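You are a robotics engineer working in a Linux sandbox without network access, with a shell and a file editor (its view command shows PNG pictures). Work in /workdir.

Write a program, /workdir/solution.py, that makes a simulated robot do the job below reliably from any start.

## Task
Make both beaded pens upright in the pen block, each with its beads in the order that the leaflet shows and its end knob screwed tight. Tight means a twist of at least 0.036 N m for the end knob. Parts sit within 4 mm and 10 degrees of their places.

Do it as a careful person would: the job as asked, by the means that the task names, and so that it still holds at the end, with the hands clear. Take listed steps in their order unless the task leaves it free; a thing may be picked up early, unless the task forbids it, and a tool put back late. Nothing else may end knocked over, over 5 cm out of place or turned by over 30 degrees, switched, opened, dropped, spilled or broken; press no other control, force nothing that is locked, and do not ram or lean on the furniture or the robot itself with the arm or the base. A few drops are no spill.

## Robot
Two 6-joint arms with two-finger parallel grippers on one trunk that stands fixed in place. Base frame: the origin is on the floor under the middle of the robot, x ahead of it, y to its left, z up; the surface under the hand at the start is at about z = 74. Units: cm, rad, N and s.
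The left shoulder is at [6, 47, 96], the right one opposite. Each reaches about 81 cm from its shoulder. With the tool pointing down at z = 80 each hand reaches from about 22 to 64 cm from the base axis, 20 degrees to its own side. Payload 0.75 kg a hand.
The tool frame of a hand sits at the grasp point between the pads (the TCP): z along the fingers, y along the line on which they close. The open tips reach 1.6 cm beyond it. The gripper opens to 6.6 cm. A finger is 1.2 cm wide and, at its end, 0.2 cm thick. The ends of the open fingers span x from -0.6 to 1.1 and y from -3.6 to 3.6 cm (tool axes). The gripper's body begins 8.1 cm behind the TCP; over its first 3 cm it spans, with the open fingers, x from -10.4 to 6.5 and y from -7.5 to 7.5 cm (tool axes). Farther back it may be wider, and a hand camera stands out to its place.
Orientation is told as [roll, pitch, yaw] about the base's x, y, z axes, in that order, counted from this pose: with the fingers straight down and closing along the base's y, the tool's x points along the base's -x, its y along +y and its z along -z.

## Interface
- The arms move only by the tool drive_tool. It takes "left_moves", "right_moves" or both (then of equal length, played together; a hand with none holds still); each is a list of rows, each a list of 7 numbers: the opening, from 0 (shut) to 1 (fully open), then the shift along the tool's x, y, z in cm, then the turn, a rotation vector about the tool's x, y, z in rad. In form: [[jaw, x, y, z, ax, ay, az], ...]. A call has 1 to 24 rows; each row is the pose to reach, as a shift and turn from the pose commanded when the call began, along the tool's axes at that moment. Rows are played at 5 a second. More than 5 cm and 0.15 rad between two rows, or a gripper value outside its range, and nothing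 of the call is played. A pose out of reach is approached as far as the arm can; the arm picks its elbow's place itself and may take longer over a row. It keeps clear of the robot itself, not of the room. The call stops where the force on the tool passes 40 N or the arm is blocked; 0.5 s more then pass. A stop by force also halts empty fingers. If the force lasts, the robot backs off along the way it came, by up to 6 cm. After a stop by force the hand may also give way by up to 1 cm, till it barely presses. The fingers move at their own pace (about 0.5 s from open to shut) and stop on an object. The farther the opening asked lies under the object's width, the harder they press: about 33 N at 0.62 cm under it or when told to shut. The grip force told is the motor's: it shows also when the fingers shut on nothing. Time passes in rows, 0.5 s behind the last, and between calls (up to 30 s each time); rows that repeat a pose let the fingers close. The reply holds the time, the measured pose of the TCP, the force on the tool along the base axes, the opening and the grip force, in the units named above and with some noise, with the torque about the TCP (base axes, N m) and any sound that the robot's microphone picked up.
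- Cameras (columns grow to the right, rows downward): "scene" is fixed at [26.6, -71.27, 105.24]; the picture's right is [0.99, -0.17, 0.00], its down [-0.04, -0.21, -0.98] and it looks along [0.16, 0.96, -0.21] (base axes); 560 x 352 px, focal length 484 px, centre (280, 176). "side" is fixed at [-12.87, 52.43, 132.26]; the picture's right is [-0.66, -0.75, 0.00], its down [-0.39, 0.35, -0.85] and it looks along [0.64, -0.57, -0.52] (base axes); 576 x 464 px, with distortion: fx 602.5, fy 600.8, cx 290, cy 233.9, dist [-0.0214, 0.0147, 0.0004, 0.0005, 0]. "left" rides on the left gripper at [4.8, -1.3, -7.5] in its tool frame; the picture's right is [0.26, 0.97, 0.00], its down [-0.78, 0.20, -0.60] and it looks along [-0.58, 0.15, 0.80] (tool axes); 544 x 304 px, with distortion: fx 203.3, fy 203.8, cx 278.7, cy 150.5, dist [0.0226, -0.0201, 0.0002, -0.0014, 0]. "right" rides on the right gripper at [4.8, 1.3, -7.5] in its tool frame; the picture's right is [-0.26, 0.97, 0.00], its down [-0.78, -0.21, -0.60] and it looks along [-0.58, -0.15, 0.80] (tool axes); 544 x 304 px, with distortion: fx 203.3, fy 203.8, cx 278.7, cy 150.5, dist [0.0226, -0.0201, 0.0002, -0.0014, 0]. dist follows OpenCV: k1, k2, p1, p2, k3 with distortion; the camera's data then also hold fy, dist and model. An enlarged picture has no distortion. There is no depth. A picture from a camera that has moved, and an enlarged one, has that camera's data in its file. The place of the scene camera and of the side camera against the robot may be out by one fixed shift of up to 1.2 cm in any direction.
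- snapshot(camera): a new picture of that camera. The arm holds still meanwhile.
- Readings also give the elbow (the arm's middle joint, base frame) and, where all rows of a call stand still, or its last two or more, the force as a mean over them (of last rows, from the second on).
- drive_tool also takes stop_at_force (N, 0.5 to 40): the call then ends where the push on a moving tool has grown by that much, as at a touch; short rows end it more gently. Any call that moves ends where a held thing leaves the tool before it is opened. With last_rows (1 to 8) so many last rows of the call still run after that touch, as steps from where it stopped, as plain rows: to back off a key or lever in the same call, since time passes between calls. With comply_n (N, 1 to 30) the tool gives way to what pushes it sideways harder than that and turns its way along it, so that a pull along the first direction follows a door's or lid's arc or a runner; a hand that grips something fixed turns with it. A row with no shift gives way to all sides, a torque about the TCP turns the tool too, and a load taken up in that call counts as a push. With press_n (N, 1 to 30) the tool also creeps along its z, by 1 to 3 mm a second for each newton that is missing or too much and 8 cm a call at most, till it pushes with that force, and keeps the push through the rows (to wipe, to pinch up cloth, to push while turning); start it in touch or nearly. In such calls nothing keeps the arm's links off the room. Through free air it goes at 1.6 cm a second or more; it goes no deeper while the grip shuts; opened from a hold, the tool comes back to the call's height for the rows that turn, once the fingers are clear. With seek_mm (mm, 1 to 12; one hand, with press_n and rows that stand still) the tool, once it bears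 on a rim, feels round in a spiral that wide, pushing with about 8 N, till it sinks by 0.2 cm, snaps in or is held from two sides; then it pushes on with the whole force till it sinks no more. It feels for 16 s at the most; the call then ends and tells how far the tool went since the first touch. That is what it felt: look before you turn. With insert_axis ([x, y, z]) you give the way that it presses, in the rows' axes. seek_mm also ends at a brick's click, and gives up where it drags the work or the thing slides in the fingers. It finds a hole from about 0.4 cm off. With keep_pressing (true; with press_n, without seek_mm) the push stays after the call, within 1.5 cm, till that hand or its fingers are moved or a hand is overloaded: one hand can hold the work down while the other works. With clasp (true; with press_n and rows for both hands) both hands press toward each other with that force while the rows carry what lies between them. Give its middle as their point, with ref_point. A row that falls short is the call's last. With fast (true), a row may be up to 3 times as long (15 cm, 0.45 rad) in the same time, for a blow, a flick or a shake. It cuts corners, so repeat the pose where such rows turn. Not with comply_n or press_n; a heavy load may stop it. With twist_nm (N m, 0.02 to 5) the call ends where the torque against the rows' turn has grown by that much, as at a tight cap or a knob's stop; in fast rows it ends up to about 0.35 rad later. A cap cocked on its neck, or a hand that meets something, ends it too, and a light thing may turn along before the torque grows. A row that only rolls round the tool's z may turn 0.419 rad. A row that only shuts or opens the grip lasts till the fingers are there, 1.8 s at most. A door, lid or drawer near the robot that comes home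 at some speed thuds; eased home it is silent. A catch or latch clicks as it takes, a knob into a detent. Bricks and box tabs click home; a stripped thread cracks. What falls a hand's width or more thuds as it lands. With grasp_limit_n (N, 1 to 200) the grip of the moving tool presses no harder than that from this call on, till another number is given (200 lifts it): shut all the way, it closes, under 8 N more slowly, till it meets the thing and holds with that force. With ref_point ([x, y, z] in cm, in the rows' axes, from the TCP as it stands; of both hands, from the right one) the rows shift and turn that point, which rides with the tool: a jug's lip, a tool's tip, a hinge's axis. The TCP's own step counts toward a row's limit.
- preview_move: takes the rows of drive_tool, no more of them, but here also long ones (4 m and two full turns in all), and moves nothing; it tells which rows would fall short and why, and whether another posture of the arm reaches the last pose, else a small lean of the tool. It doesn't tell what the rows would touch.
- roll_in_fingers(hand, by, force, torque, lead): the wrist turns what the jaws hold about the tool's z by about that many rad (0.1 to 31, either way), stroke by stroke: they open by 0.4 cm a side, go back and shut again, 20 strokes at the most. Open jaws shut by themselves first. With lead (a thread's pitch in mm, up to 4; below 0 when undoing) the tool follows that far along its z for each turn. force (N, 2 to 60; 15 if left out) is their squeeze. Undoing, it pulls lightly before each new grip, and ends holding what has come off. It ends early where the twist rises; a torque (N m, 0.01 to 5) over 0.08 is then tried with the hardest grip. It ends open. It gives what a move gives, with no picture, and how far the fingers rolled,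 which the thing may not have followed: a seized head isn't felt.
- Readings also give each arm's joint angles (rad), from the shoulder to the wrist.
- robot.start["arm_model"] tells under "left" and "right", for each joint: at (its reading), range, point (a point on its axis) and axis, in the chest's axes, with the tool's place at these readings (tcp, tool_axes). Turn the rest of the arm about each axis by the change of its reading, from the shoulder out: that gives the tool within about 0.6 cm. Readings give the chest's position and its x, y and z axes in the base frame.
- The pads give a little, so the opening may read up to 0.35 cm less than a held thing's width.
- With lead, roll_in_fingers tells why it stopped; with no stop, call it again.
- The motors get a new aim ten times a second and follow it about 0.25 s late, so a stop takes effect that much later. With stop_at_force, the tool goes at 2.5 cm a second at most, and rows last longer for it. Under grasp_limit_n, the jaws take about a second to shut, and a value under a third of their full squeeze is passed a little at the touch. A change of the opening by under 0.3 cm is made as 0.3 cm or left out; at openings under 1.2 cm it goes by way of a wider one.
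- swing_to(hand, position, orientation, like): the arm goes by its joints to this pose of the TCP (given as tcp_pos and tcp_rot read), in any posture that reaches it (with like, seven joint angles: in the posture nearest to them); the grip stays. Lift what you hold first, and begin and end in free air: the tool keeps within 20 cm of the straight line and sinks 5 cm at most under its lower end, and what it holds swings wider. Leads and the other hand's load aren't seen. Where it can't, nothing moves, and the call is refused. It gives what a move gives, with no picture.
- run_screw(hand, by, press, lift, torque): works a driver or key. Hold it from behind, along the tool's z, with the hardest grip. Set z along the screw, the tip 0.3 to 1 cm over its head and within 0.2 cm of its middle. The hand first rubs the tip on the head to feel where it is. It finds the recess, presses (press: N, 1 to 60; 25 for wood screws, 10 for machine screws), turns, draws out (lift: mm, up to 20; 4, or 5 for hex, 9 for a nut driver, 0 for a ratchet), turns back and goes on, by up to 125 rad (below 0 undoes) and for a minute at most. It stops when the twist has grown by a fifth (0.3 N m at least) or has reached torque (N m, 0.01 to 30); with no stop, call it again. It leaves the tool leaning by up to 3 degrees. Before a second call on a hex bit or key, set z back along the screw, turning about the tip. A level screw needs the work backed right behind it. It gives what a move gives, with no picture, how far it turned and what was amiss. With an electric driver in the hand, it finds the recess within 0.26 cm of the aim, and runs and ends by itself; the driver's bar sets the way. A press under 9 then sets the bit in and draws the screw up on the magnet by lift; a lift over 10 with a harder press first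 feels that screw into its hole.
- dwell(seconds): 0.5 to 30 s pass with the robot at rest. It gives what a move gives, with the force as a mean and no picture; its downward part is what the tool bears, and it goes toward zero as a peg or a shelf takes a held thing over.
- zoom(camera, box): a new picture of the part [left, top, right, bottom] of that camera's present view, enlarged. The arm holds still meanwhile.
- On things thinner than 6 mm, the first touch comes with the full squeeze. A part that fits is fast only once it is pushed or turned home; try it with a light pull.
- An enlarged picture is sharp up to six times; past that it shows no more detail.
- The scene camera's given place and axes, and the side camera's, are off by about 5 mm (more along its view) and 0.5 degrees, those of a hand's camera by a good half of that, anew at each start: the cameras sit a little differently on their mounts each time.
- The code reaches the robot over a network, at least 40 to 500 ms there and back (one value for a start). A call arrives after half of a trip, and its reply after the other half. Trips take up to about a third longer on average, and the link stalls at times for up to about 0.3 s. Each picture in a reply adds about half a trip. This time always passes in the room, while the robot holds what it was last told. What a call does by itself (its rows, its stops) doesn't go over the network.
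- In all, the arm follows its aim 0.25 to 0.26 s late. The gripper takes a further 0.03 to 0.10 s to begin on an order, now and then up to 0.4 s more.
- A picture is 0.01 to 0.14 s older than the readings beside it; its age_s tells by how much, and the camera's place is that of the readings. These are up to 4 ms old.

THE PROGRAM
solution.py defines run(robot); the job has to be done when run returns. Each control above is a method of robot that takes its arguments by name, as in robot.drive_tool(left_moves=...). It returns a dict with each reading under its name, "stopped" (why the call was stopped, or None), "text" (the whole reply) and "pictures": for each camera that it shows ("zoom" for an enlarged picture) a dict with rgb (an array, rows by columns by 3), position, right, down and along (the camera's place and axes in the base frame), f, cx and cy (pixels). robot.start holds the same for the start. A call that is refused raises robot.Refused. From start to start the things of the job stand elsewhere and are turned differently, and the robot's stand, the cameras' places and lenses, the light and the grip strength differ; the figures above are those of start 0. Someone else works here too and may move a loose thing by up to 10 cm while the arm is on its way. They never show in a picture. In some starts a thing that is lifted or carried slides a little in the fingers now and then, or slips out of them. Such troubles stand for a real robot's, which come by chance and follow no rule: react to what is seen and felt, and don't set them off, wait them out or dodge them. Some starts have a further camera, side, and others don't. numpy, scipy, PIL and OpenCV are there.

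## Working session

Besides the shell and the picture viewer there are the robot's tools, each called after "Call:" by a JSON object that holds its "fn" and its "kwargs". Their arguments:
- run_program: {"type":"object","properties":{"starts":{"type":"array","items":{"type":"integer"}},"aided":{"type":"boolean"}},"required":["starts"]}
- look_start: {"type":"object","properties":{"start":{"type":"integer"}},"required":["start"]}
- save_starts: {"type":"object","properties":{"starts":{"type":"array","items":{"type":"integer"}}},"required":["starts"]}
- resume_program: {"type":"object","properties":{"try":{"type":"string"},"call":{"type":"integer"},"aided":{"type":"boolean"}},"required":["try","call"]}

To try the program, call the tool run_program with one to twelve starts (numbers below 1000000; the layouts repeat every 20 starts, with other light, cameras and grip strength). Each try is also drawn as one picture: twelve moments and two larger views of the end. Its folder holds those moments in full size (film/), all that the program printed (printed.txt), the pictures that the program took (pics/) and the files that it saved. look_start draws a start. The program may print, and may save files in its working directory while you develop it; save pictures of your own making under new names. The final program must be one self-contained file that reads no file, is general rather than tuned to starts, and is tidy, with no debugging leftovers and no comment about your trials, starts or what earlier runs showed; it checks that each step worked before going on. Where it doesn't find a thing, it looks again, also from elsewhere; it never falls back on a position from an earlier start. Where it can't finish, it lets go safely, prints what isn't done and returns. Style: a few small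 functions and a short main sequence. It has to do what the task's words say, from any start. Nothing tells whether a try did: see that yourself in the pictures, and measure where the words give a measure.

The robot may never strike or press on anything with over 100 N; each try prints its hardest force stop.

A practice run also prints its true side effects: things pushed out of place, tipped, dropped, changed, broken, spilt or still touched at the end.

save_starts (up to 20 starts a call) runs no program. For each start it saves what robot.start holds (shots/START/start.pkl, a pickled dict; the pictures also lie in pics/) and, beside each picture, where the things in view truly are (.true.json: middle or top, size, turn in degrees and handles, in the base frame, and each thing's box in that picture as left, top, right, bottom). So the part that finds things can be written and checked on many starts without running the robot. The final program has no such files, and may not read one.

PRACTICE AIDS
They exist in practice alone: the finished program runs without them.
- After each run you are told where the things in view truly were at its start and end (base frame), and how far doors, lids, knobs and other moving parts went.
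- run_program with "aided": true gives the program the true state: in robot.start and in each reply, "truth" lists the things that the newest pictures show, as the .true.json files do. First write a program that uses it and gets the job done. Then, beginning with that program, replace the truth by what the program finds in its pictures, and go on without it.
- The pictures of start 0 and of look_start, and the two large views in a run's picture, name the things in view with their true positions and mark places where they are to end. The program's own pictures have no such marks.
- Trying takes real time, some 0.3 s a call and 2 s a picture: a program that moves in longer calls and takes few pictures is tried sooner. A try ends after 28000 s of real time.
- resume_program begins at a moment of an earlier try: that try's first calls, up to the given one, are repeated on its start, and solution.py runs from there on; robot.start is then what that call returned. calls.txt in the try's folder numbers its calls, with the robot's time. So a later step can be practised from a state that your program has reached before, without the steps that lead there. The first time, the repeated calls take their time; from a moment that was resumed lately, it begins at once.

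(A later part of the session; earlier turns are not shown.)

```bash
cd /workdir; cat dev/core.py
```

```text
"""Builds two beaded pens upright in the pen block."""
import contextlib
import itertools

import cv2
import numpy as np
from numpy.linalg import norm
from scipy.spatial.transform import Rotation

UP = np.array([0.0, 0.0, 1.0])


class Trouble(Exception):
    """A step did not work."""


class Stopped(Trouble):
    """The robot ended a move early."""


# ---------------------------------------------------------------- geometry

def unit(v):
    return v / norm(v, axis=-1, keepdims=True)


def turn(vector):
    return Rotation.from_rotvec(vector).as_matrix()


def turn_of(matrix):
    return Rotation.from_matrix(matrix).as_rotvec()


def about(axis, angle):
    """The turn about x, y or z (0, 1, 2) by one angle or by many."""
    i, j = (axis + 1) % 3, (axis + 2) % 3
    c, s, m = np.cos(angle), np.sin(angle), np.zeros(np.shape(angle) + (3, 3))
    m[..., axis, axis], m[..., i, i], m[..., j, j], m[..., j, i], m[..., i, j] = 1, c, c, s, -s
    return m


def righting(direction):
    """The least turn that makes a direction point up."""
    axis = np.cross(direction, UP) + [1e-9, 0, 0]
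    return turn(unit(axis) * np.arccos(np.clip(direction[..., 2:], -1, 1)))


def bearing(v):
    return np.arctan2(v[..., 1], v[..., 0])


def wrap(a):
    return (a + np.pi) % (2 * np.pi) - np.pi


def lattice(*axes):
    """All combinations of some values, one to a row."""
    return np.stack(np.meshgrid(*axes, indexing='ij'), -1).reshape(-1, len(axes))


def attitude(heading, lean):
    """Tool axes with the fingers leaning from straight down toward a heading."""
    return about(2, heading) @ about(1, np.pi - lean)


def crossing(origins, rays):
    """The point nearest to some rays."""
    across = np.eye(3) - rays[:, :, None] * rays[:, None, :]
    return np.linalg.solve(across.sum(0) + 1e-9 * np.eye(3), np.einsum('nij,nj->i', across, origins))


# ---------------------------------------------------------------- one arm

class Arm:
    """An arm that is steered by the true pose of its tool.

    Its errors are 6 joint offsets, the base's tilt (2) and shift (3), the camera's turn (3) and
    shift (3) on its mount, and the sag of three joints under gravity.
    """
    ERROR_SIZE = np.array([.015, .01, .01, .05, .05, .05] + [.005] * 2 + [.3] * 3
                          + [.004] * 3 + [.3] * 3 + [.002] * 3)
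    PLAY = np.array([.0025, .014, .005, .003, .003, .002])     # half of each joint's dead band, rad

    def __init__(self, robot, name, pair):
        self.robot, self.name, self.pair, self.side = robot, name, pair, 1 if name == 'left' else -1
        model = robot.start['arm_model'][name]
        self.signs = np.array([-self.side, 1, 1, -self.side, 1, -self.side])
        points, chest = np.array(model['point']), np.array(robot.start['chest position'])
        self.shoulder = points[1] + chest
        self.links = norm(np.diff([points[1], points[3], points[5], model['tcp']], axis=0), axis=1)
        upper = points[3] - points[1]
        self.crank = np.arctan2(norm(upper[:2]), upper[2]) - model['at'][1]
        self.limits = np.delete(model['range'], 2, 0)
        self.errors = np.zeros(len(self.ERROR_SIZE))
        self.q = np.delete(model['at'], 2) * self.signs
        self.aim = self.q.copy()
        self.sag = np.zeros(6)
        self.opening = 6.6
        self.reply = robot.start
        self.held, self.hold = None, None       # the thing in the hand; its centre and axes in the tool's frame
        place, axes = self.read_pose(self.q)
        self.picture = robot.start['pictures'][name]
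        self.mount = np.array([4.82, -1.275 * self.side, -7.46]), axes.T @ camera_axes(self.picture)
        self.camera_shift = self.picture['position'] - place - axes @ self.mount[0]

    def elbow(self, q):
        return self.shoulder + self.links[0] * (about(2, q[..., 0]) @ about(1, q[..., 1] + self.crank))[..., 2]

    def read_pose(self, q):
        """The tool's place and axes as the robot reads them at joint angles q."""
        fore = about(2, q[..., 0]) @ about(1, q[..., 1] + q[..., 2])
        axes = fore @ about(2, q[..., 3]) @ about(1, q[..., 4]) @ about(2, q[..., 5])
        return self.elbow(q) + self.links[1] * fore[..., 2] + self.links[2] * axes[..., 2], axes

    def read_joints(self, place, axes):
        """The inverse of read_pose, with a straight elbow where the arm is too short."""
        upper, fore, hand = self.links
        wrist = place - hand * axes[..., 2] - self.shoulder
        far = np.clip(norm(wrist, axis=-1), 15, upper + fore - 1e-6)
        bend = np.arccos((far ** 2 - upper ** 2 - fore ** 2) / (2 * upper * fore))
        pitch = np.arccos(unit(wrist)[..., 2]) - np.arcsin(fore * np.sin(bend) / far)
        rest = about(1, -pitch - bend) @ about(2, -bearing(wrist)) @ axes
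        return np.stack([bearing(wrist), pitch - self.crank, bend + self.crank, bearing(rest[..., 2]),
                         np.arccos(np.clip(rest[..., 2, 2], -1, 1)), np.arctan2(rest[..., 2, 1], -rest[..., 2, 0])], -1)

    def offsets(self, q, errors):
        fore, roll, bend = q[..., 1] + q[..., 2], q[..., 3], q[..., 4]
        tool = np.sin(fore) * np.cos(bend) + np.cos(fore) * np.sin(bend) * np.cos(roll)
        wrist = np.cos(fore) * np.sin(bend) + np.sin(fore) * np.cos(bend) * np.cos(roll)
        loads = np.stack([np.sin(q[..., 1] + self.crank) + .6 * np.sin(fore) + .15 * tool, np.sin(fore) + .25 * tool, wrist], -1)
        return errors[:6] + (loads * errors[17:]) @ np.eye(6)[[1, 2, 4]]

    def pose(self, q=None, errors=None):
        """The tool's true place and axes."""
        q, errors = self.q if q is None else q, self.errors if errors is None else errors
        place, axes = self.read_pose(q + self.offsets(q, errors))
        tilt = about(0, errors[6]) @ about(1, errors[7])
        return self.shoulder + errors[8:11] + (place - self.shoulder) @ tilt.T, tilt @ axes

    def camera_pose(self, q, errors=None):
        errors = self.errors if errors is None else errors
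        place, axes = self.pose(q, errors)
        return place + axes @ (self.mount[0] + errors[14:17]), axes @ turn(errors[11:14]) @ self.mount[1]

    def joints_for(self, place, axes):
        """The joint readings at which the tool truly has a pose, or many; NaN where there are none."""
        tilt = about(0, self.errors[6]) @ about(1, self.errors[7])
        true = self.read_joints(self.shoulder + (place - self.shoulder - self.errors[8:11]) @ tilt, tilt.T @ axes)
        q = wrap(true - self.offsets(true, self.errors))
        good = (self.leeway(q) > .03) & (np.minimum(q, true)[..., 2] > self.crank + .15) & (np.minimum(q, true)[..., 4] > .12)
        return np.where(good[..., None], q, np.nan)

    def reach(self, place, axes):
        q = self.joints_for(place, axes)
        if np.isnan(q).any():
            raise Trouble(f'the {self.name} arm cannot reach {place.round(1)}')
        return q

    def leeway(self, q):
        return np.minimum(q - self.limits[:, 0], self.limits[:, 1] - q).min(-1)

    def strain(self, q):
        """How awkward postures are: near a joint's end, or with the elbow or the wrist nearly straight."""
        return .02 / self.leeway(q) ** 2 + .1 / (q[..., 2] - self.crank) ** 2 + .1 / q[..., 4] ** 2

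    def note(self, reply):
        """Takes the joint angles from a reply, refined by the finer reading of the tool's place."""
        self.reply = reply
        q = np.delete(reply[self.name + '_joint angles'], 2) * self.signs
        place = self.read_pose(q)[0]
        slope = (self.read_pose(q + 1e-4 * np.eye(6))[0] - place).T / 1e-4
        miss = reply[self.name + '_tcp_pos'] - place
        self.q = q + slope.T @ np.linalg.solve(slope @ slope.T + 100 * np.eye(3), miss)

    @property
    def width(self):
        return self.reply[self.name + '_width']

    @property
    def shut(self):
        return self.width < .6

    def play(self, aims, **options):
        """Sends joint aims as rows, in as many calls as it takes."""
        aims = list(aims)
        while aims:
            place, axes = self.read_pose(self.aim)
            rows = []
            while aims and len(rows) < 24 and not (rows and norm(rows[-1][4:]) > 2.7):
                aim = aims.pop(0)
                goal, goal_axes = self.read_pose(aim)
                row = self.opening / 6.6, *axes.T @ (goal - place), *turn_of(axes.T @ goal_axes)
                rows.append([round(float(v), 5) for v in row])
            try:
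                reply = self.robot.drive_tool(**{self.name + '_moves': rows}, **options)
            except self.robot.Refused as refusal:
                raise Trouble(f'the {self.name} arm refused a move: {refusal}') from refusal
            for arm in self.pair:
                arm.note(reply)
            self.aim = self.q.copy() if reply['stopped'] else aim
            if reply['stopped']:
                raise Stopped(f'the {self.name} arm stopped: {reply["stopped"]}')

    def steps(self, start, end, pace):
        """Joint aims from start to end, at most pace cm apart at the tool."""
        places, axes = self.read_pose(np.linspace(start, end, 9))
        shift = norm(np.diff(places, axis=0), axis=1).max()
        angle = norm(turn_of(axes[:-1].transpose(0, 2, 1) @ axes[1:]), axis=1).max()
        count = max(8 * shift / pace, 8 * angle / .13, np.abs(end - start).max() / .2, 1)
        return list(np.linspace(start, end, int(np.ceil(count)) + 1)[1:])

    def follow(self, path, rest=1, pace=4.0, touching=False, **options):
        """Moves through a list of joint readings, leading the joints by their friction and their sag."""
        aims, before = [self.aim], self.q
        for last, q in zip([self.q, *path], path):
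            aims += self.steps(aims[-1], q - self.sag + self.PLAY * np.clip((q - last) / .0018, -1, 1) ** 3, pace)
        self.play(aims[1:] + aims[-1:] * rest, **options)
        if not touching:
            self.learn_sag(before if len(path) < 2 else path[-2], .5)

    def learn_sag(self, before, gain):
        """Corrects the joints' sag by where a move from some readings has brought them to rest."""
        lag, moved = self.q - self.aim, self.q - before
        stuck = np.clip(self.sag, lag - self.PLAY, lag + self.PLAY)
        self.sag = np.where(np.abs(moved) > .0015, self.sag + gain * (lag + np.sign(moved) * self.PLAY - self.sag), stuck)

    def line(self, start, end, spacing=1.0):
        """The joint readings along a straight line between two poses."""
        swing = turn_of(start[1].T @ end[1])
        count = int(max(norm(end[0] - start[0]) / spacing, norm(swing) / .08)) + 1
        t = np.arange(1, count + 1)[:, None] / count
        return self.joints_for(start[0] + t * (end[0] - start[0]), start[1] @ turn(t * swing))

    def glide(self, place, axes=None, pace=1.0, **options):
        """Moves the tool along a straight line, by pace cm a row."""
        start = self.pose()
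        path = self.line(start, (place, start[1] if axes is None else axes), pace)
        if not np.abs(np.diff([self.q, *path], axis=0)).max() < .7:
            raise Trouble(f'the {self.name} arm cannot reach {place.round(1)}')
        self.follow(path, **options)

    def miss(self, point, goal):
        """The way from a point of the tool to a goal."""
        place, axes = self.pose()
        return goal - place - axes @ point

    def nudge(self, point, goal):
        """Brings a point of the tool to a near goal, allowing for the joints' dead bands.

        The commanded pose is shifted and not turned, which the joints follow most smoothly.
        """
        (place, axes), before = self.read_pose(self.aim), self.q
        across = np.linspace(-.6, .6, 25)
        ways = lattice(across, across, [-1.2, -.8, -.4, -.2, 0, .2, .4, .8, 1.2])
        aims = self.read_joints(place + self.miss(point, goal) + ways, axes)
        doubt = np.random.default_rng(0).standard_normal((3, 1, 6)) * .2 * self.PLAY
        middle = aims + self.sag + np.vstack([doubt, -doubt])
        places, tools = self.pose(np.clip(self.q, middle - self.PLAY, middle + self.PLAY))
        cost = (((places + tools @ point - goal) * [1, 1, .3]) ** 2).sum(2).mean(0) + .003 * (ways ** 2).sum(1)
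        self.play([aims[cost.argmin()]] * 2)
        self.learn_sag(before, .7)

    def bearing_down(self):
        """The force with which the tool rests on something, from the shoulder's torque less its friction."""
        place, axes = self.pose()
        lever = (place - self.links[2] * axes[:, 2] - self.shoulder) / 100
        torque = np.cross(lever, self.reply[self.name + '_ft_force']) + self.reply[self.name + '_moment']
        return (-torque @ about(2, self.q[0])[:, 1] - 1.8) / norm((place - self.shoulder)[:2] / 100)

    def sink(self, point, goal, below=0.0, force=3.5, slack=.08):
        """Lowers a point of the tool in short steps to a goal and on below it; tells whether it met no force.

        Just over the goal it lingers while it is off to the side by more than the slack.
        """
        sag, patience = self.sag, 5
        for _ in range(30):
            miss, load = self.miss(point, goal), self.bearing_down()
            if miss[2] > below - .12:
                return True
            if load > force:
                break
            stiction = .1 * np.clip(-2 - load, 0, 3)
            step = min(np.clip(.5 * abs(miss[2]), .22, .55), below - miss[2]) + stiction
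            if -.5 < miss[2] < -.08 and norm(miss[:2]) > slack and patience:
                step, patience = .03, patience - 1
            self.nudge(point, goal - (miss[2] + step) * UP)
        self.sag = sag
        return False

    def grip(self, opening, force=200):
        self.opening = opening
        self.play([self.aim], grasp_limit_n=force)

    def roll(self, angle, pace=.4, **options):
        """Turns the last joint alone to some reading; tells whether a rising twist ended that early."""
        angles = np.linspace(self.aim[5], angle, int(abs(angle - self.aim[5]) / pace) + 2)
        try:
            self.play([np.append(self.aim[:5], a) for a in angles[1:]], **options)
        except Stopped:
            if 'torque grew' not in self.reply['stopped']:
                raise
            return True
        return False

    def take(self, thing, centre, axes):
        """Notes that the hand holds a thing, and where that is."""
        place, tool = self.pose()
        self.held, self.hold = thing, (tool.T @ (centre - place), tool.T @ axes)

    def carried(self, q=None):
        """The centre and the axes of the thing in the hand."""
        place, axes = self.pose(q)
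        return place + axes @ self.hold[0], axes @ self.hold[1]

    def release(self, opening):
        self.held.centre, self.held.axes = self.carried()
        self.held = None
        self.grip(opening)

    def look(self, point=None, radius=None):
        """A picture from the hand's camera: all of it, or enlarged on a ball around a point."""
        if point is None:
            picture = self.robot.snapshot(camera=self.name)['pictures'][self.name]
        else:
            whole = View(self, self.picture, self.q)
            height, width = whole.rgb.shape[:2]
            ball = whole.project(point + radius * np.vstack([whole.axes.T[:2], -whole.axes.T[:2]]))
            half = max(np.ptp(ball[:, 1]), np.ptp(ball[:, 0]) * height / width, height / 6) / 2
            half = np.array([width / height, 1]) * min(half, height / 2.2)
            middle = np.clip(ball.mean(0), half, [width, height] - half)
            box = [int(round(v)) for v in (*middle - half, *middle + half)]
            picture = self.robot.zoom(camera=self.name, box=box)['pictures']['zoom']
        axes = camera_axes(picture) @ self.mount[1].T
        q = self.read_joints(picture['position'] - self.camera_shift - axes @ self.mount[0], axes)
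        return View(self, picture, q if np.abs(q - self.q).max() < .05 else self.q)


# ---------------------------------------------------------------- pictures

def camera_axes(picture):
    u, _, v = np.linalg.svd(np.array([picture['right'], picture['down'], picture['along']]).T)
    return u @ v


class View:
    """A picture from a hand's camera, with the camera's true place and axes."""

    def __init__(self, arm, picture, q):
        self.arm, self.q, self.rgb, self.width = arm, q, picture['rgb'], arm.width
        self.f = picture['f']
        self.matrix = np.array([[self.f, 0, picture['cx'] - .5], [0, picture.get('fy', self.f), picture['cy'] - .5], [0, 0, 1]])
        self.dist = np.array(picture.get('dist', np.zeros(5)), float)
        self.cache = {}
        self.update()

    def update(self):
        self.place, self.axes = self.arm.camera_pose(self.q)

    def project(self, points):
        local = (np.reshape(points, (-1, 3)) - self.place) @ self.axes
        flat = local[:, :2] / np.maximum(local[:, 2:], 1e-3)
        r2 = np.minimum((flat ** 2).sum(1, keepdims=True), 3.0)
        k1, k2, p1, p2 = self.dist[:4]
        bent = flat * (1 + k1 * r2 + k2 * r2 ** 2 + 2 * np.clip(flat, -2, 2) @ [[p2], [p1]]) + r2 * [p2, p1]
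        return bent * np.diag(self.matrix)[:2] + self.matrix[:2, 2]

    def flat(self, pixels):
        return cv2.undistortPoints(np.reshape(pixels, (-1, 1, 2)).astype(float), self.matrix, self.dist)[:, 0]

    def rays(self, pixels):
        flat = self.flat(pixels)
        return unit(np.c_[flat, np.ones(len(flat))] @ self.axes.T)

    def at_height(self, pixels, z):
        rays = self.rays(pixels)
        return self.place + rays * ((z - self.place[2]) / rays[:, 2:])

    def layers(self, colour, step):
        """Log brightness of red, green and blue, and likeness to a colour, blurred to suit a step."""
        key = colour, round(2 * np.log2(step))
        if key not in self.cache:
            like = likeness(self.rgb, colour) if colour in COLOURS else np.zeros(self.rgb.shape[:2], np.float32)
            stack = np.dstack([np.log(self.rgb.astype(np.float32) + 10), like])
            self.cache[key] = cv2.GaussianBlur(stack, (0, 0), .55 * 2 ** (key[1] / 2))
        return self.cache[key]


# ---------------------------------------------------------------- calibration

def landmarks(view):
    """SIFT points of a picture, away from the black fingers."""
    bright = cv2.morphologyEx((view.rgb.max(2) > 75).astype(np.uint8), cv2.MORPH_CLOSE, np.ones((9, 9)))
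    sift = cv2.SIFT_create(1200, contrastThreshold=.02, enable_precise_upscale=True)
    points, marks = sift.detectAndCompute(cv2.cvtColor(view.rgb, cv2.COLOR_RGB2GRAY), cv2.erode(bright, np.ones((7, 7))))
    return view.flat([p.pt for p in points]), np.sqrt(marks / marks.sum(1, keepdims=True))


def matches(a, b):
    likeness = a @ b.T
    best = likeness.argmax(1)
    gaps = np.sqrt(2.00001 - 2 * np.partition(likeness, -2, axis=1)[:, -2:])
    good = np.flatnonzero((likeness.argmax(0)[best] == np.arange(len(a))) & (gaps[:, 1] < .75 * gaps[:, 0]))
    return good, best[good]


def tracks(views, flats, pairs, slack):
    """Chains the matches that agree with the cameras' poses; gives 3D points and their sightings."""
    rays = [unit(np.c_[f, np.ones(len(f))] @ v.axes.T) for v, f in zip(views, flats)]
    groups = {}
    for (i, j), (a, b) in pairs.items():
        good = np.abs(np.cross(rays[i][a], rays[j][b]) @ unit(views[i].place - views[j].place)) < slack
        for m, n in zip(a[good], b[good]):
            one, two = groups.get((i, m), {i: m}), groups.get((j, n), {j: n})
            if one is not two and not one.keys() & two.keys():
                one.update(two)
                groups.update({key: one for key in one.items()})
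    points, sightings = [], []
    for group in {id(g): g for g in groups.values() if len(g) > 2}.values():
        origins, seen = np.array([views[i].place for i in group]), np.array([rays[i][m] for i, m in group.items()])
        point = crossing(origins, seen)
        if np.median(norm(unit(point - origins) - seen, axis=1)) < slack and 8 < norm(point - origins, axis=1).min() < 120:
            sightings += [(i, len(points), *flats[i][m]) for i, m in group.items()]
            points.append(point)
    return np.array(points), np.array(sightings)


def adjust(arms, views, points, sightings, scales):
    """Bundle adjustment of the arms' errors and the points; gives the misses in pixels."""
    which, point = sightings[:, :2].T.astype(int)
    size, f = len(Arm.ERROR_SIZE), views[0].f
    prior = np.tile(Arm.ERROR_SIZE, len(arms)) ** -2.0
    for scale in scales:
        slopes = np.zeros((len(views), 6, size * len(arms)))
        for view, slope in zip(views, slopes):
            for k in range(size):
                place, axes = view.arm.camera_pose(view.q, view.arm.errors + 1e-5 * np.eye(size)[k])
                spin = axes @ view.axes.T
                slope[:, arms.index(view.arm) * size + k] = np.r_[spin[2, 1], spin[0, 2], spin[1, 0], place - view.place] / 1e-5
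        axes, offset = np.array([v.axes for v in views])[which], points[point] - np.array([v.place for v in views])[which]
        local = np.einsum('nji,nj->ni', axes, offset)
        depth = np.maximum(local[:, 2:], 1)
        miss = (local[:, :2] / depth - sightings[:, 2:]) * f
        weight = 2 / np.sqrt(1 + (miss ** 2).sum(1, keepdims=True) / scale ** 2)
        by_point = (axes[:, :, :2] - axes[:, :, 2:] * (local[:, :2] / depth)[:, None]).transpose(0, 2, 1) * (f * weight / depth)[..., None]
        by_error = np.concatenate([np.cross(by_point, offset[:, None]), -by_point], 2) @ slopes[which]
        own, mixed, pull = np.zeros((len(points), 3, 3)) + 1e-3 * np.eye(3), np.zeros((len(points), 3, len(prior))), np.zeros((len(points), 3))
        np.add.at(own, point, by_point.transpose(0, 2, 1) @ by_point)
        np.add.at(mixed, point, by_point.transpose(0, 2, 1) @ by_error)
        np.add.at(pull, point, np.einsum('nij,ni->nj', by_point, miss * weight))
        own = np.linalg.inv(own)
        flat, shared = by_error.reshape(-1, len(prior)), (own @ mixed).reshape(-1, len(prior))
        step = -np.linalg.solve(flat.T @ flat + np.diag(prior) - mixed.reshape(-1, len(prior)).T @ shared,
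                                flat.T @ (miss * weight).ravel() + prior * np.concatenate([a.errors for a in arms]) - shared.T @ pull.ravel())
        points -= np.einsum('nij,nj->ni', own, pull + mixed @ step)
        for arm, change in zip(arms, step.reshape(len(arms), -1)):
            arm.errors = arm.errors + change
        for view in views:
            view.update()
    return norm(miss, axis=1)


def calibrate(arms, views):
    """Finds the arms' errors from pictures of the same things taken in many postures."""
    flats, marks = zip(*map(landmarks, views))
    pairs = {(i, j): matches(marks[i], marks[j]) for i, j in itertools.combinations(range(len(views)), 2)}
    for slack, scales in ((.1, np.geomspace(10, 1, 8)), (.012, np.geomspace(2, .5, 5)), (.005, [.5] * 4)):
        points, sightings = tracks(views, flats, pairs, slack)
        misses = adjust(arms, views, points, sightings, scales)
    if len(points) < 100 or np.median(misses) > 1:
        raise Trouble('the pictures do not agree on where the hands are')
    return points
```

```bash
cd /workdir; cat dev/vis.py dev/map.py
```

```text
# ---------------------------------------------------------------- parts and how they look

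# hue, its tolerance, least and most saturation
COLOURS = {'purple': (283, 25, .27, 1.1), 'white': (None, None, -.1, .3), 'green': (105, 20, .38, 1.1), 'red': (2, 9, .56, 1.1),
           'yellow': (48, 10, .55, 1.1), 'blue': (214, 16, .33, 1.1), 'orange': (26, 8, .63, 1.1), 'pink': (-14, 14, .22, .57),
           'gold': (39, 13, .63, 1.1), 'teal': (170, 20, .35, 1.1), 'wood': (20, 16, .3, .75)}
SHADES = {'dark': -2, 'bright': 1}
BLACK = np.log(45)


def likeness(rgb, colour):
    """How well each pixel has a colour, from 0 to 1."""
    hue, tolerance, least, most = COLOURS[colour]
    h, s, v = cv2.split(cv2.cvtColor(rgb.astype(np.float32) / 255, cv2.COLOR_RGB2HSV))
    if hue is None:
        tone = np.minimum((.065 - np.abs(1 - rgb[..., ::2].sum(2) / (2.0 * rgb[..., 1] + 2))) / .04, (v - .35) / .1).astype(np.float32)
    else:
        tone = (tolerance - np.abs((h - hue + 180) % 360 - 180)) / (.6 * tolerance)
    return np.clip(np.minimum.reduce([tone, (s - least) / .08, (most - s) / .08, (v - .16) / .08]) + .5, 0, 1)


def lathe(profile, sides=24):
    """The corners of a body of revolution about z, from its (radius, height) pairs."""
    angles = np.arange(sides) * 2 * np.pi / sides
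    return np.array([(r * np.cos(a), r * np.sin(a), z) for r, z in profile for a in angles], np.float32)


def outlines(corners, count=56):
    """Points and outward normals spread along the convex hulls of many sets of pixels."""
    angles = np.arange(40, dtype=np.float32) * np.float32(np.pi / 20) + np.float32(.03)
    extreme = (np.stack([np.cos(angles), np.sin(angles)], 1) @ corners.transpose(0, 2, 1)).argmax(2)
    rows = np.arange(len(corners))[:, None]
    hull = corners[rows, extreme]
    sides = np.roll(hull, -1, 1) - hull
    lengths = np.sqrt((sides ** 2).sum(2)) + 1e-5
    ends = lengths.cumsum(1) / lengths.sum(1, keepdims=True)
    marks = (np.arange(count) + .5) / count
    side = np.searchsorted((ends + rows).ravel(), marks + rows) - 40 * rows
    along = sides[rows, side] / lengths[rows, side, None]
    back = (ends[rows, side] - marks) * lengths.sum(1, keepdims=True)
    return hull[rows, side] + sides[rows, side] - along * back[..., None], along[..., ::-1] * [1, -1]


def rate(views, part, centres, axes, blur):
    """How well a part's outlines, at each of many poses, lie on edges of the right colours."""
    total = np.zeros(len(centres))
    for view in views:
        for corners, colour, weight, face in part:
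            middle = centres.mean(0) + axes[0] @ corners.mean(0)
            step = max(blur * view.f / norm(middle - view.place), 1.3)
            pixels = view.project(centres[:, None] + corners @ axes.transpose(0, 2, 1))
            points, normals = outlines(pixels.reshape(len(centres), -1, 2).astype(np.float32))
            layers = view.layers(colour, step)
            inner, outer = (cv2.remap(layers, np.float32(points + side * step * normals), None, cv2.INTER_LINEAR) for side in (-1, 1))
            change = inner - outer
            contrast = np.sqrt((change[..., :3] ** 2).sum(2))
            if colour in SHADES:
                score = np.tanh(SHADES[colour] * change[..., :3].mean(2))
            else:
                score = (contrast / (contrast + .25) + min(blur / .04, 1) * change[..., 3]) / 2 * (np.minimum(inner, outer)[..., :3].max(2) > BLACK)
            facing = np.clip(4 * face * (axes[:, :, 2] * unit(view.place - centres)).sum(1) - .6, 0, 1) if face else 1
            total += weight * facing * score.mean(1)
    return total / len(views)


def fit(views, part, centre, axes, shift, swing, frame=None):
    """Moves a part from a guess onto its outlines in the views; gives its centre, axes and score.

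    shift (cm) and swing (rad) tell how far off the guess may be: along its own axes or those of a frame, and about its own.
    """
    random, frame = np.random.default_rng(0), axes if frame is None else frame
    spread = np.r_[np.ones(3) * shift, np.ones(3) * swing]
    mean, root = np.zeros(6), np.eye(6)
    for blur in np.repeat(np.geomspace(max(np.max(shift) / 2, .04), .01, 6), 3):
        tries = mean + random.standard_normal((160, 6)) @ root
        centres = centre + (tries[:, :3] * spread[:3]) @ frame.T
        turned = axes @ Rotation.from_rotvec(tries[:, 3:] * spread[3:]).as_matrix()
        scores = rate(views, part, centres, turned, blur) - .004 * (tries ** 2).sum(1)
        best = tries[np.argsort(-scores)[:20]]
        root = np.linalg.cholesky(.75 * (best - mean).T @ (best - mean) / len(best) + .25 * root.T @ root).T
        mean = best.mean(0)
    centre, axes = centre + frame @ (mean[:3] * spread[:3]), axes @ turn(mean[3:] * spread[3:])
    return centre, axes, rate(views, part, centre[None], axes[None], .03)[0]


def ball(radius, height):
    angles = np.linspace(-1, 1, 9) * np.arcsin(height / 2 / radius)
    return lathe(zip(radius * np.cos(angles), radius * np.sin(angles)), 18)


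def bead(body, colour, depth):
    """Pieces of a part: corners, colour, weight, and the end of the axis from which alone it shows."""
    return [(body, colour, 1, 0)] + [(lathe([(.175, face * depth)], 12), 'dark', .5, face) for face in (1, -1)]


FACETED = lathe([(.52, -.745), (.97, -.355), (.97, .355), (.52, .745)], 6)
SPACER = lathe([(.59, -.5), (.715, -.365), (.715, .365), (.59, .5)], 16)
KNOB = [(lathe([(.632, -.6), (.632, .44), (.413, .7)], 12), None, 1, 0), (lathe([(.632, .44), (.413, .7)], 12), None, 1, 0),
        (lathe([(.413, .7)], 12), 'bright', .7, 1)]
HOLE = [(lathe([(.65, 0)]), 'dark', 1, 0)]
BARE_ROD = [(lathe([(.15, -.3), (.15, .3)], 12), None, 1, 0)]
BEADS = {c: bead(ball(.8, 1.43), c, .6) for c in ('purple', 'red', 'blue', 'pink')}
BEADS.update({c: bead(ball(1.05, 1.93), c, .875) for c in ('white', 'orange')})
BEADS.update({c: bead(FACETED, c, .655) for c in ('green', 'yellow')})
BEADS['gold'] = bead(SPACER, 'gold', .43) + [(lathe([(.59, .5)], 16), None, .5, 1)]
BEADS['knob'] = KNOB
RADIUS = {name: norm(pieces[0][0][:, :2], axis=1).max() for name, pieces in BEADS.items()}
HALF = dict(purple=.715, red=.715, blue=.715, pink=.715, white=.965, orange=.965, green=.745, yellow=.745, gold=.5, knob=.68)


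def fit_loose(views, name, centre):
    """Finds a bead or a knob that may lie any way up; gives its centre and axes."""
    part = BEADS[name]
    radius = norm(part[0][0], axis=1).mean()
    turns = Rotation.random(1500, 0).as_matrix()
    found = [fit(views, part, centre, np.eye(3), .45, [0, 0, .4])]
    centre = fit(views, [(ball(radius, 1.9 * radius), part[0][1], 1, 0)], centre, np.eye(3), .45, 0)[0]
    found.append(fit(views, part, centre, np.eye(3), .1, [0, 0, .4]))
    for axes in turns[np.argsort(-rate(views, part, np.tile(centre, (len(turns), 1)), turns, .07))[:3]]:
        found.append(fit(views, part, centre, axes, .08, .12))
    centre, axes, _ = max(found, key=lambda f: f[2] + .05 * (f[1][2, 2] > .9999))
    return centre, axes @ about(0, np.pi * (axes[2, 2] < 0 and name != 'knob'))


def filled(view, thing):
    """The share of a bead's outline that is filled with its colour."""
    mask = np.zeros(view.rgb.shape[:2], np.uint8)
    corners = view.project(thing.centre + .85 * thing.pieces()[0] @ thing.axes.T)
    cv2.fillConvexPoly(mask, cv2.convexHull(corners.astype(np.int32)), 1)
    return cv2.mean(likeness(view.rgb, thing.name), mask)[0]


def scores(views, part, centre, axes):
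    """How well a part at a pose shows in each view."""
    return np.array([rate([view], part, centre[None], axes[None], .03)[0] for view in views])


# ---------------------------------------------------------------- the table from above

TABLE, BOARD, CELL = 74.0, 74.9, .2
XS, YS = np.arange(16, 84, CELL), np.arange(-56, 56, CELL)
CELLS = lattice(XS, YS).reshape(len(XS), len(YS), 2)
STENCIL = CELL * np.arange(-75, 76)


def cell(points):
    """The index into a map of the table at some points."""
    return tuple(np.clip(np.rint((points[..., k] - axis[0]) / CELL).astype(int), 0, len(axis) - 1) for k, axis in enumerate((XS, YS)))


def disc(radius):
    reach = np.arange(-int(radius / CELL + .5), int(radius / CELL + .5) + 1)
    return (np.hypot(*np.meshgrid(reach, reach)) <= radius / CELL + .3).astype(np.uint8)


def sample(view, image, points):
    """What an image of a view shows at some points; NaN outside it and where the black hands hide them."""
    hands = cv2.morphologyEx((view.rgb.max(2) < 70).astype(np.uint8), cv2.MORPH_OPEN, np.ones((15, 15)), borderValue=0)
    image = image.astype(np.float32)
    image[cv2.dilate(hands, np.ones((9, 9))) > 0] = np.nan
    pixels = view.project(points).reshape(*points.shape[:2], 2).astype(np.float32)
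    return cv2.remap(image, pixels, None, cv2.INTER_LINEAR, borderValue=(np.nan,) * 4)


def level(z):
    return np.dstack([CELLS, np.full(CELLS.shape[:2], z)])


def mosaic(views, z):
    """The plane at a height as most views show it."""
    stack = np.sort([sample(v, v.rgb, level(z)) for v in views], 0)
    middle = np.isfinite(stack).sum(0, keepdims=True) // 2
    return np.nan_to_num(np.take_along_axis(stack, middle, 0)[0])


def carve(views):
    """How high things may stand: all that no two views see the table through."""
    ground, coarse, heights = mosaic(views, TABLE), CELLS[::3, ::3], np.arange(TABLE + .6, TABLE + 22, .7)
    points = np.concatenate([np.dstack([coarse, np.full(coarse.shape[:2], z)]) for z in heights])
    clear, seen = np.zeros((2, *points.shape[:2]))
    for view in views:
        change = np.log(sample(view, view.rgb, level(TABLE)) + 10) - np.log(ground + 10)
        change = np.abs(change - np.nanmedian(change[::4, ::4], (0, 1))).max(2)
        change = cv2.dilate(np.nan_to_num(change, nan=-1), np.ones((3, 3)))
        drop = (view.place[2] - TABLE) / np.maximum(view.place[2] - points[..., 2:], 1e-3)
        feet = (view.place[:2] + (points[..., :2] - view.place[:2]) * drop - CELLS[0, 0]) / CELL
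        behind = cv2.remap(change, feet[..., ::-1].astype(np.float32), None, cv2.INTER_NEAREST, borderValue=-1)
        seen += behind >= 0
        clear += (behind >= 0) & (behind < .13)
    solid = ((seen >= 3) & (clear < np.maximum(2, .2 * seen))).reshape(len(heights), *coarse.shape[:2])
    top = TABLE + .7 * np.cumprod(solid, 0).sum(0)
    return cv2.resize(top, None, fx=3, fy=3, interpolation=cv2.INTER_NEAREST)[1:len(XS) + 1, 1:len(YS) + 1]


def slopes(points):
    """The heights of steep slopes, as the leaflet's, that lead up to some points; strays don't count."""
    cones = points[:, 2] - 2.1 * norm(CELLS[1::4, 1::4, None] - points[:, :2], axis=3)
    third = np.sort(np.dstack([cones, np.full((*cones.shape[:2], 3), TABLE)]), 2)[..., -3]
    return cv2.resize(third.astype(np.float32), (len(YS), len(XS)))


def average(maps):
    """The mean of the views' maps, a little less where few views see a place."""
    return (np.nansum(maps, 0) / (np.isfinite(maps).sum(0) + .5)).astype(np.float32)


def coloured(views, colour, z):
    """The share of the views that show a colour at each place of a plane."""
    return average([sample(v, likeness(v.rgb, colour), level(z)) for v in views])


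def gleaming(views, radius, z):
    """The share of the views that show a bright spot of some size at each place of a plane."""
    maps = []
    for view in views:
        tone = sample(view, cv2.GaussianBlur(np.log(view.rgb[..., 0] + 10.0), (0, 0), .7), level(z))
        spot, around = (cv2.morphologyEx(np.nan_to_num(tone, nan=9), cv2.MORPH_OPEN, disc(k * radius)) for k in (.5, 1.35))
        maps.append(np.tanh((spot - around) / .1) + 0 * tone)
    return average(maps)


def stencil(image, yaw, regions):
    """At each place, a weighted sum of a map's means over some regions around it."""
    u, v = (lattice(STENCIL, STENCIL) @ about(2, yaw)[:2, :2]).T.reshape(2, len(STENCIL), -1)
    kernel = sum(weight * mask / mask.sum() for weight, mask in regions(u, v))
    rim = min(np.flatnonzero(kernel.any(0))[0], np.flatnonzero(kernel.any(1))[0])
    return cv2.filter2D(image, -1, kernel[rim:len(kernel) - rim, rim:len(kernel) - rim].astype(np.float32))


def find_oblong(image, length, width, holes=()):
    """The best place for a rectangle in a map: its score, its centre and its axes."""
    def regions(u, v):
        outside = np.maximum(np.abs(u) - length / 2, np.abs(v) - width / 2)
        return [(1, outside < -.1), (-.5, np.abs(outside - .9) < .5)] + [(-.25, np.hypot(u - at, v) < .5) for at in holes]

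    yaw = 0
    for step in (.1, .012):
        yaw = max(yaw + step * np.arange(-16, 16) if step > .05 else yaw + step * np.arange(-6, 7),
                  key=lambda angle: stencil(image, angle, regions).max())
    score = stencil(image, yaw, regions)
    return score.max(), CELLS[np.unravel_index(score.argmax(), score.shape)], about(2, yaw)


def blobs(image, radius, inside=1, outside=-1):
    return stencil(image, 0, lambda u, v: [(inside, np.hypot(u, v) < .85 * radius), (outside, np.abs(np.hypot(u, v) - radius - .7) < .3)])


def summits(score, least):
    """The cells of a map's local maxima, best first."""
    return sorted(map(tuple, np.argwhere((score >= cv2.dilate(score, disc(1.0))) & (score > least))), key=lambda at: -score[at])


def find_spots(views, name, levels, mat):
    """The places that look most like a bead or a knob, best first; levels are heights with maps of where it may be."""
    colour, radius = ('white', .55) if name == 'knob' else (name, RADIUS[name])
    backdrop = dict(white=-.4, gold=.2).get(colour, 0) * coloured(views, 'wood', BOARD) + .2 * (mat - 1) * (name == 'knob')
    scores = []
    for z, free in levels:
        share = coloured(views, colour, z)
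        score = blobs(share, radius) + blobs(backdrop.astype(np.float32), radius, 0, 1)
        if name == 'white':
            score = np.maximum(score, blobs(share * gleaming(views, radius, z), .9, 1, -2))
        scores.append(score * free)
    best = np.argmax(scores, 0)
    return [np.append(CELLS[at], levels[best[at]][0]) for at in summits(np.max(scores, 0), .2)]
```

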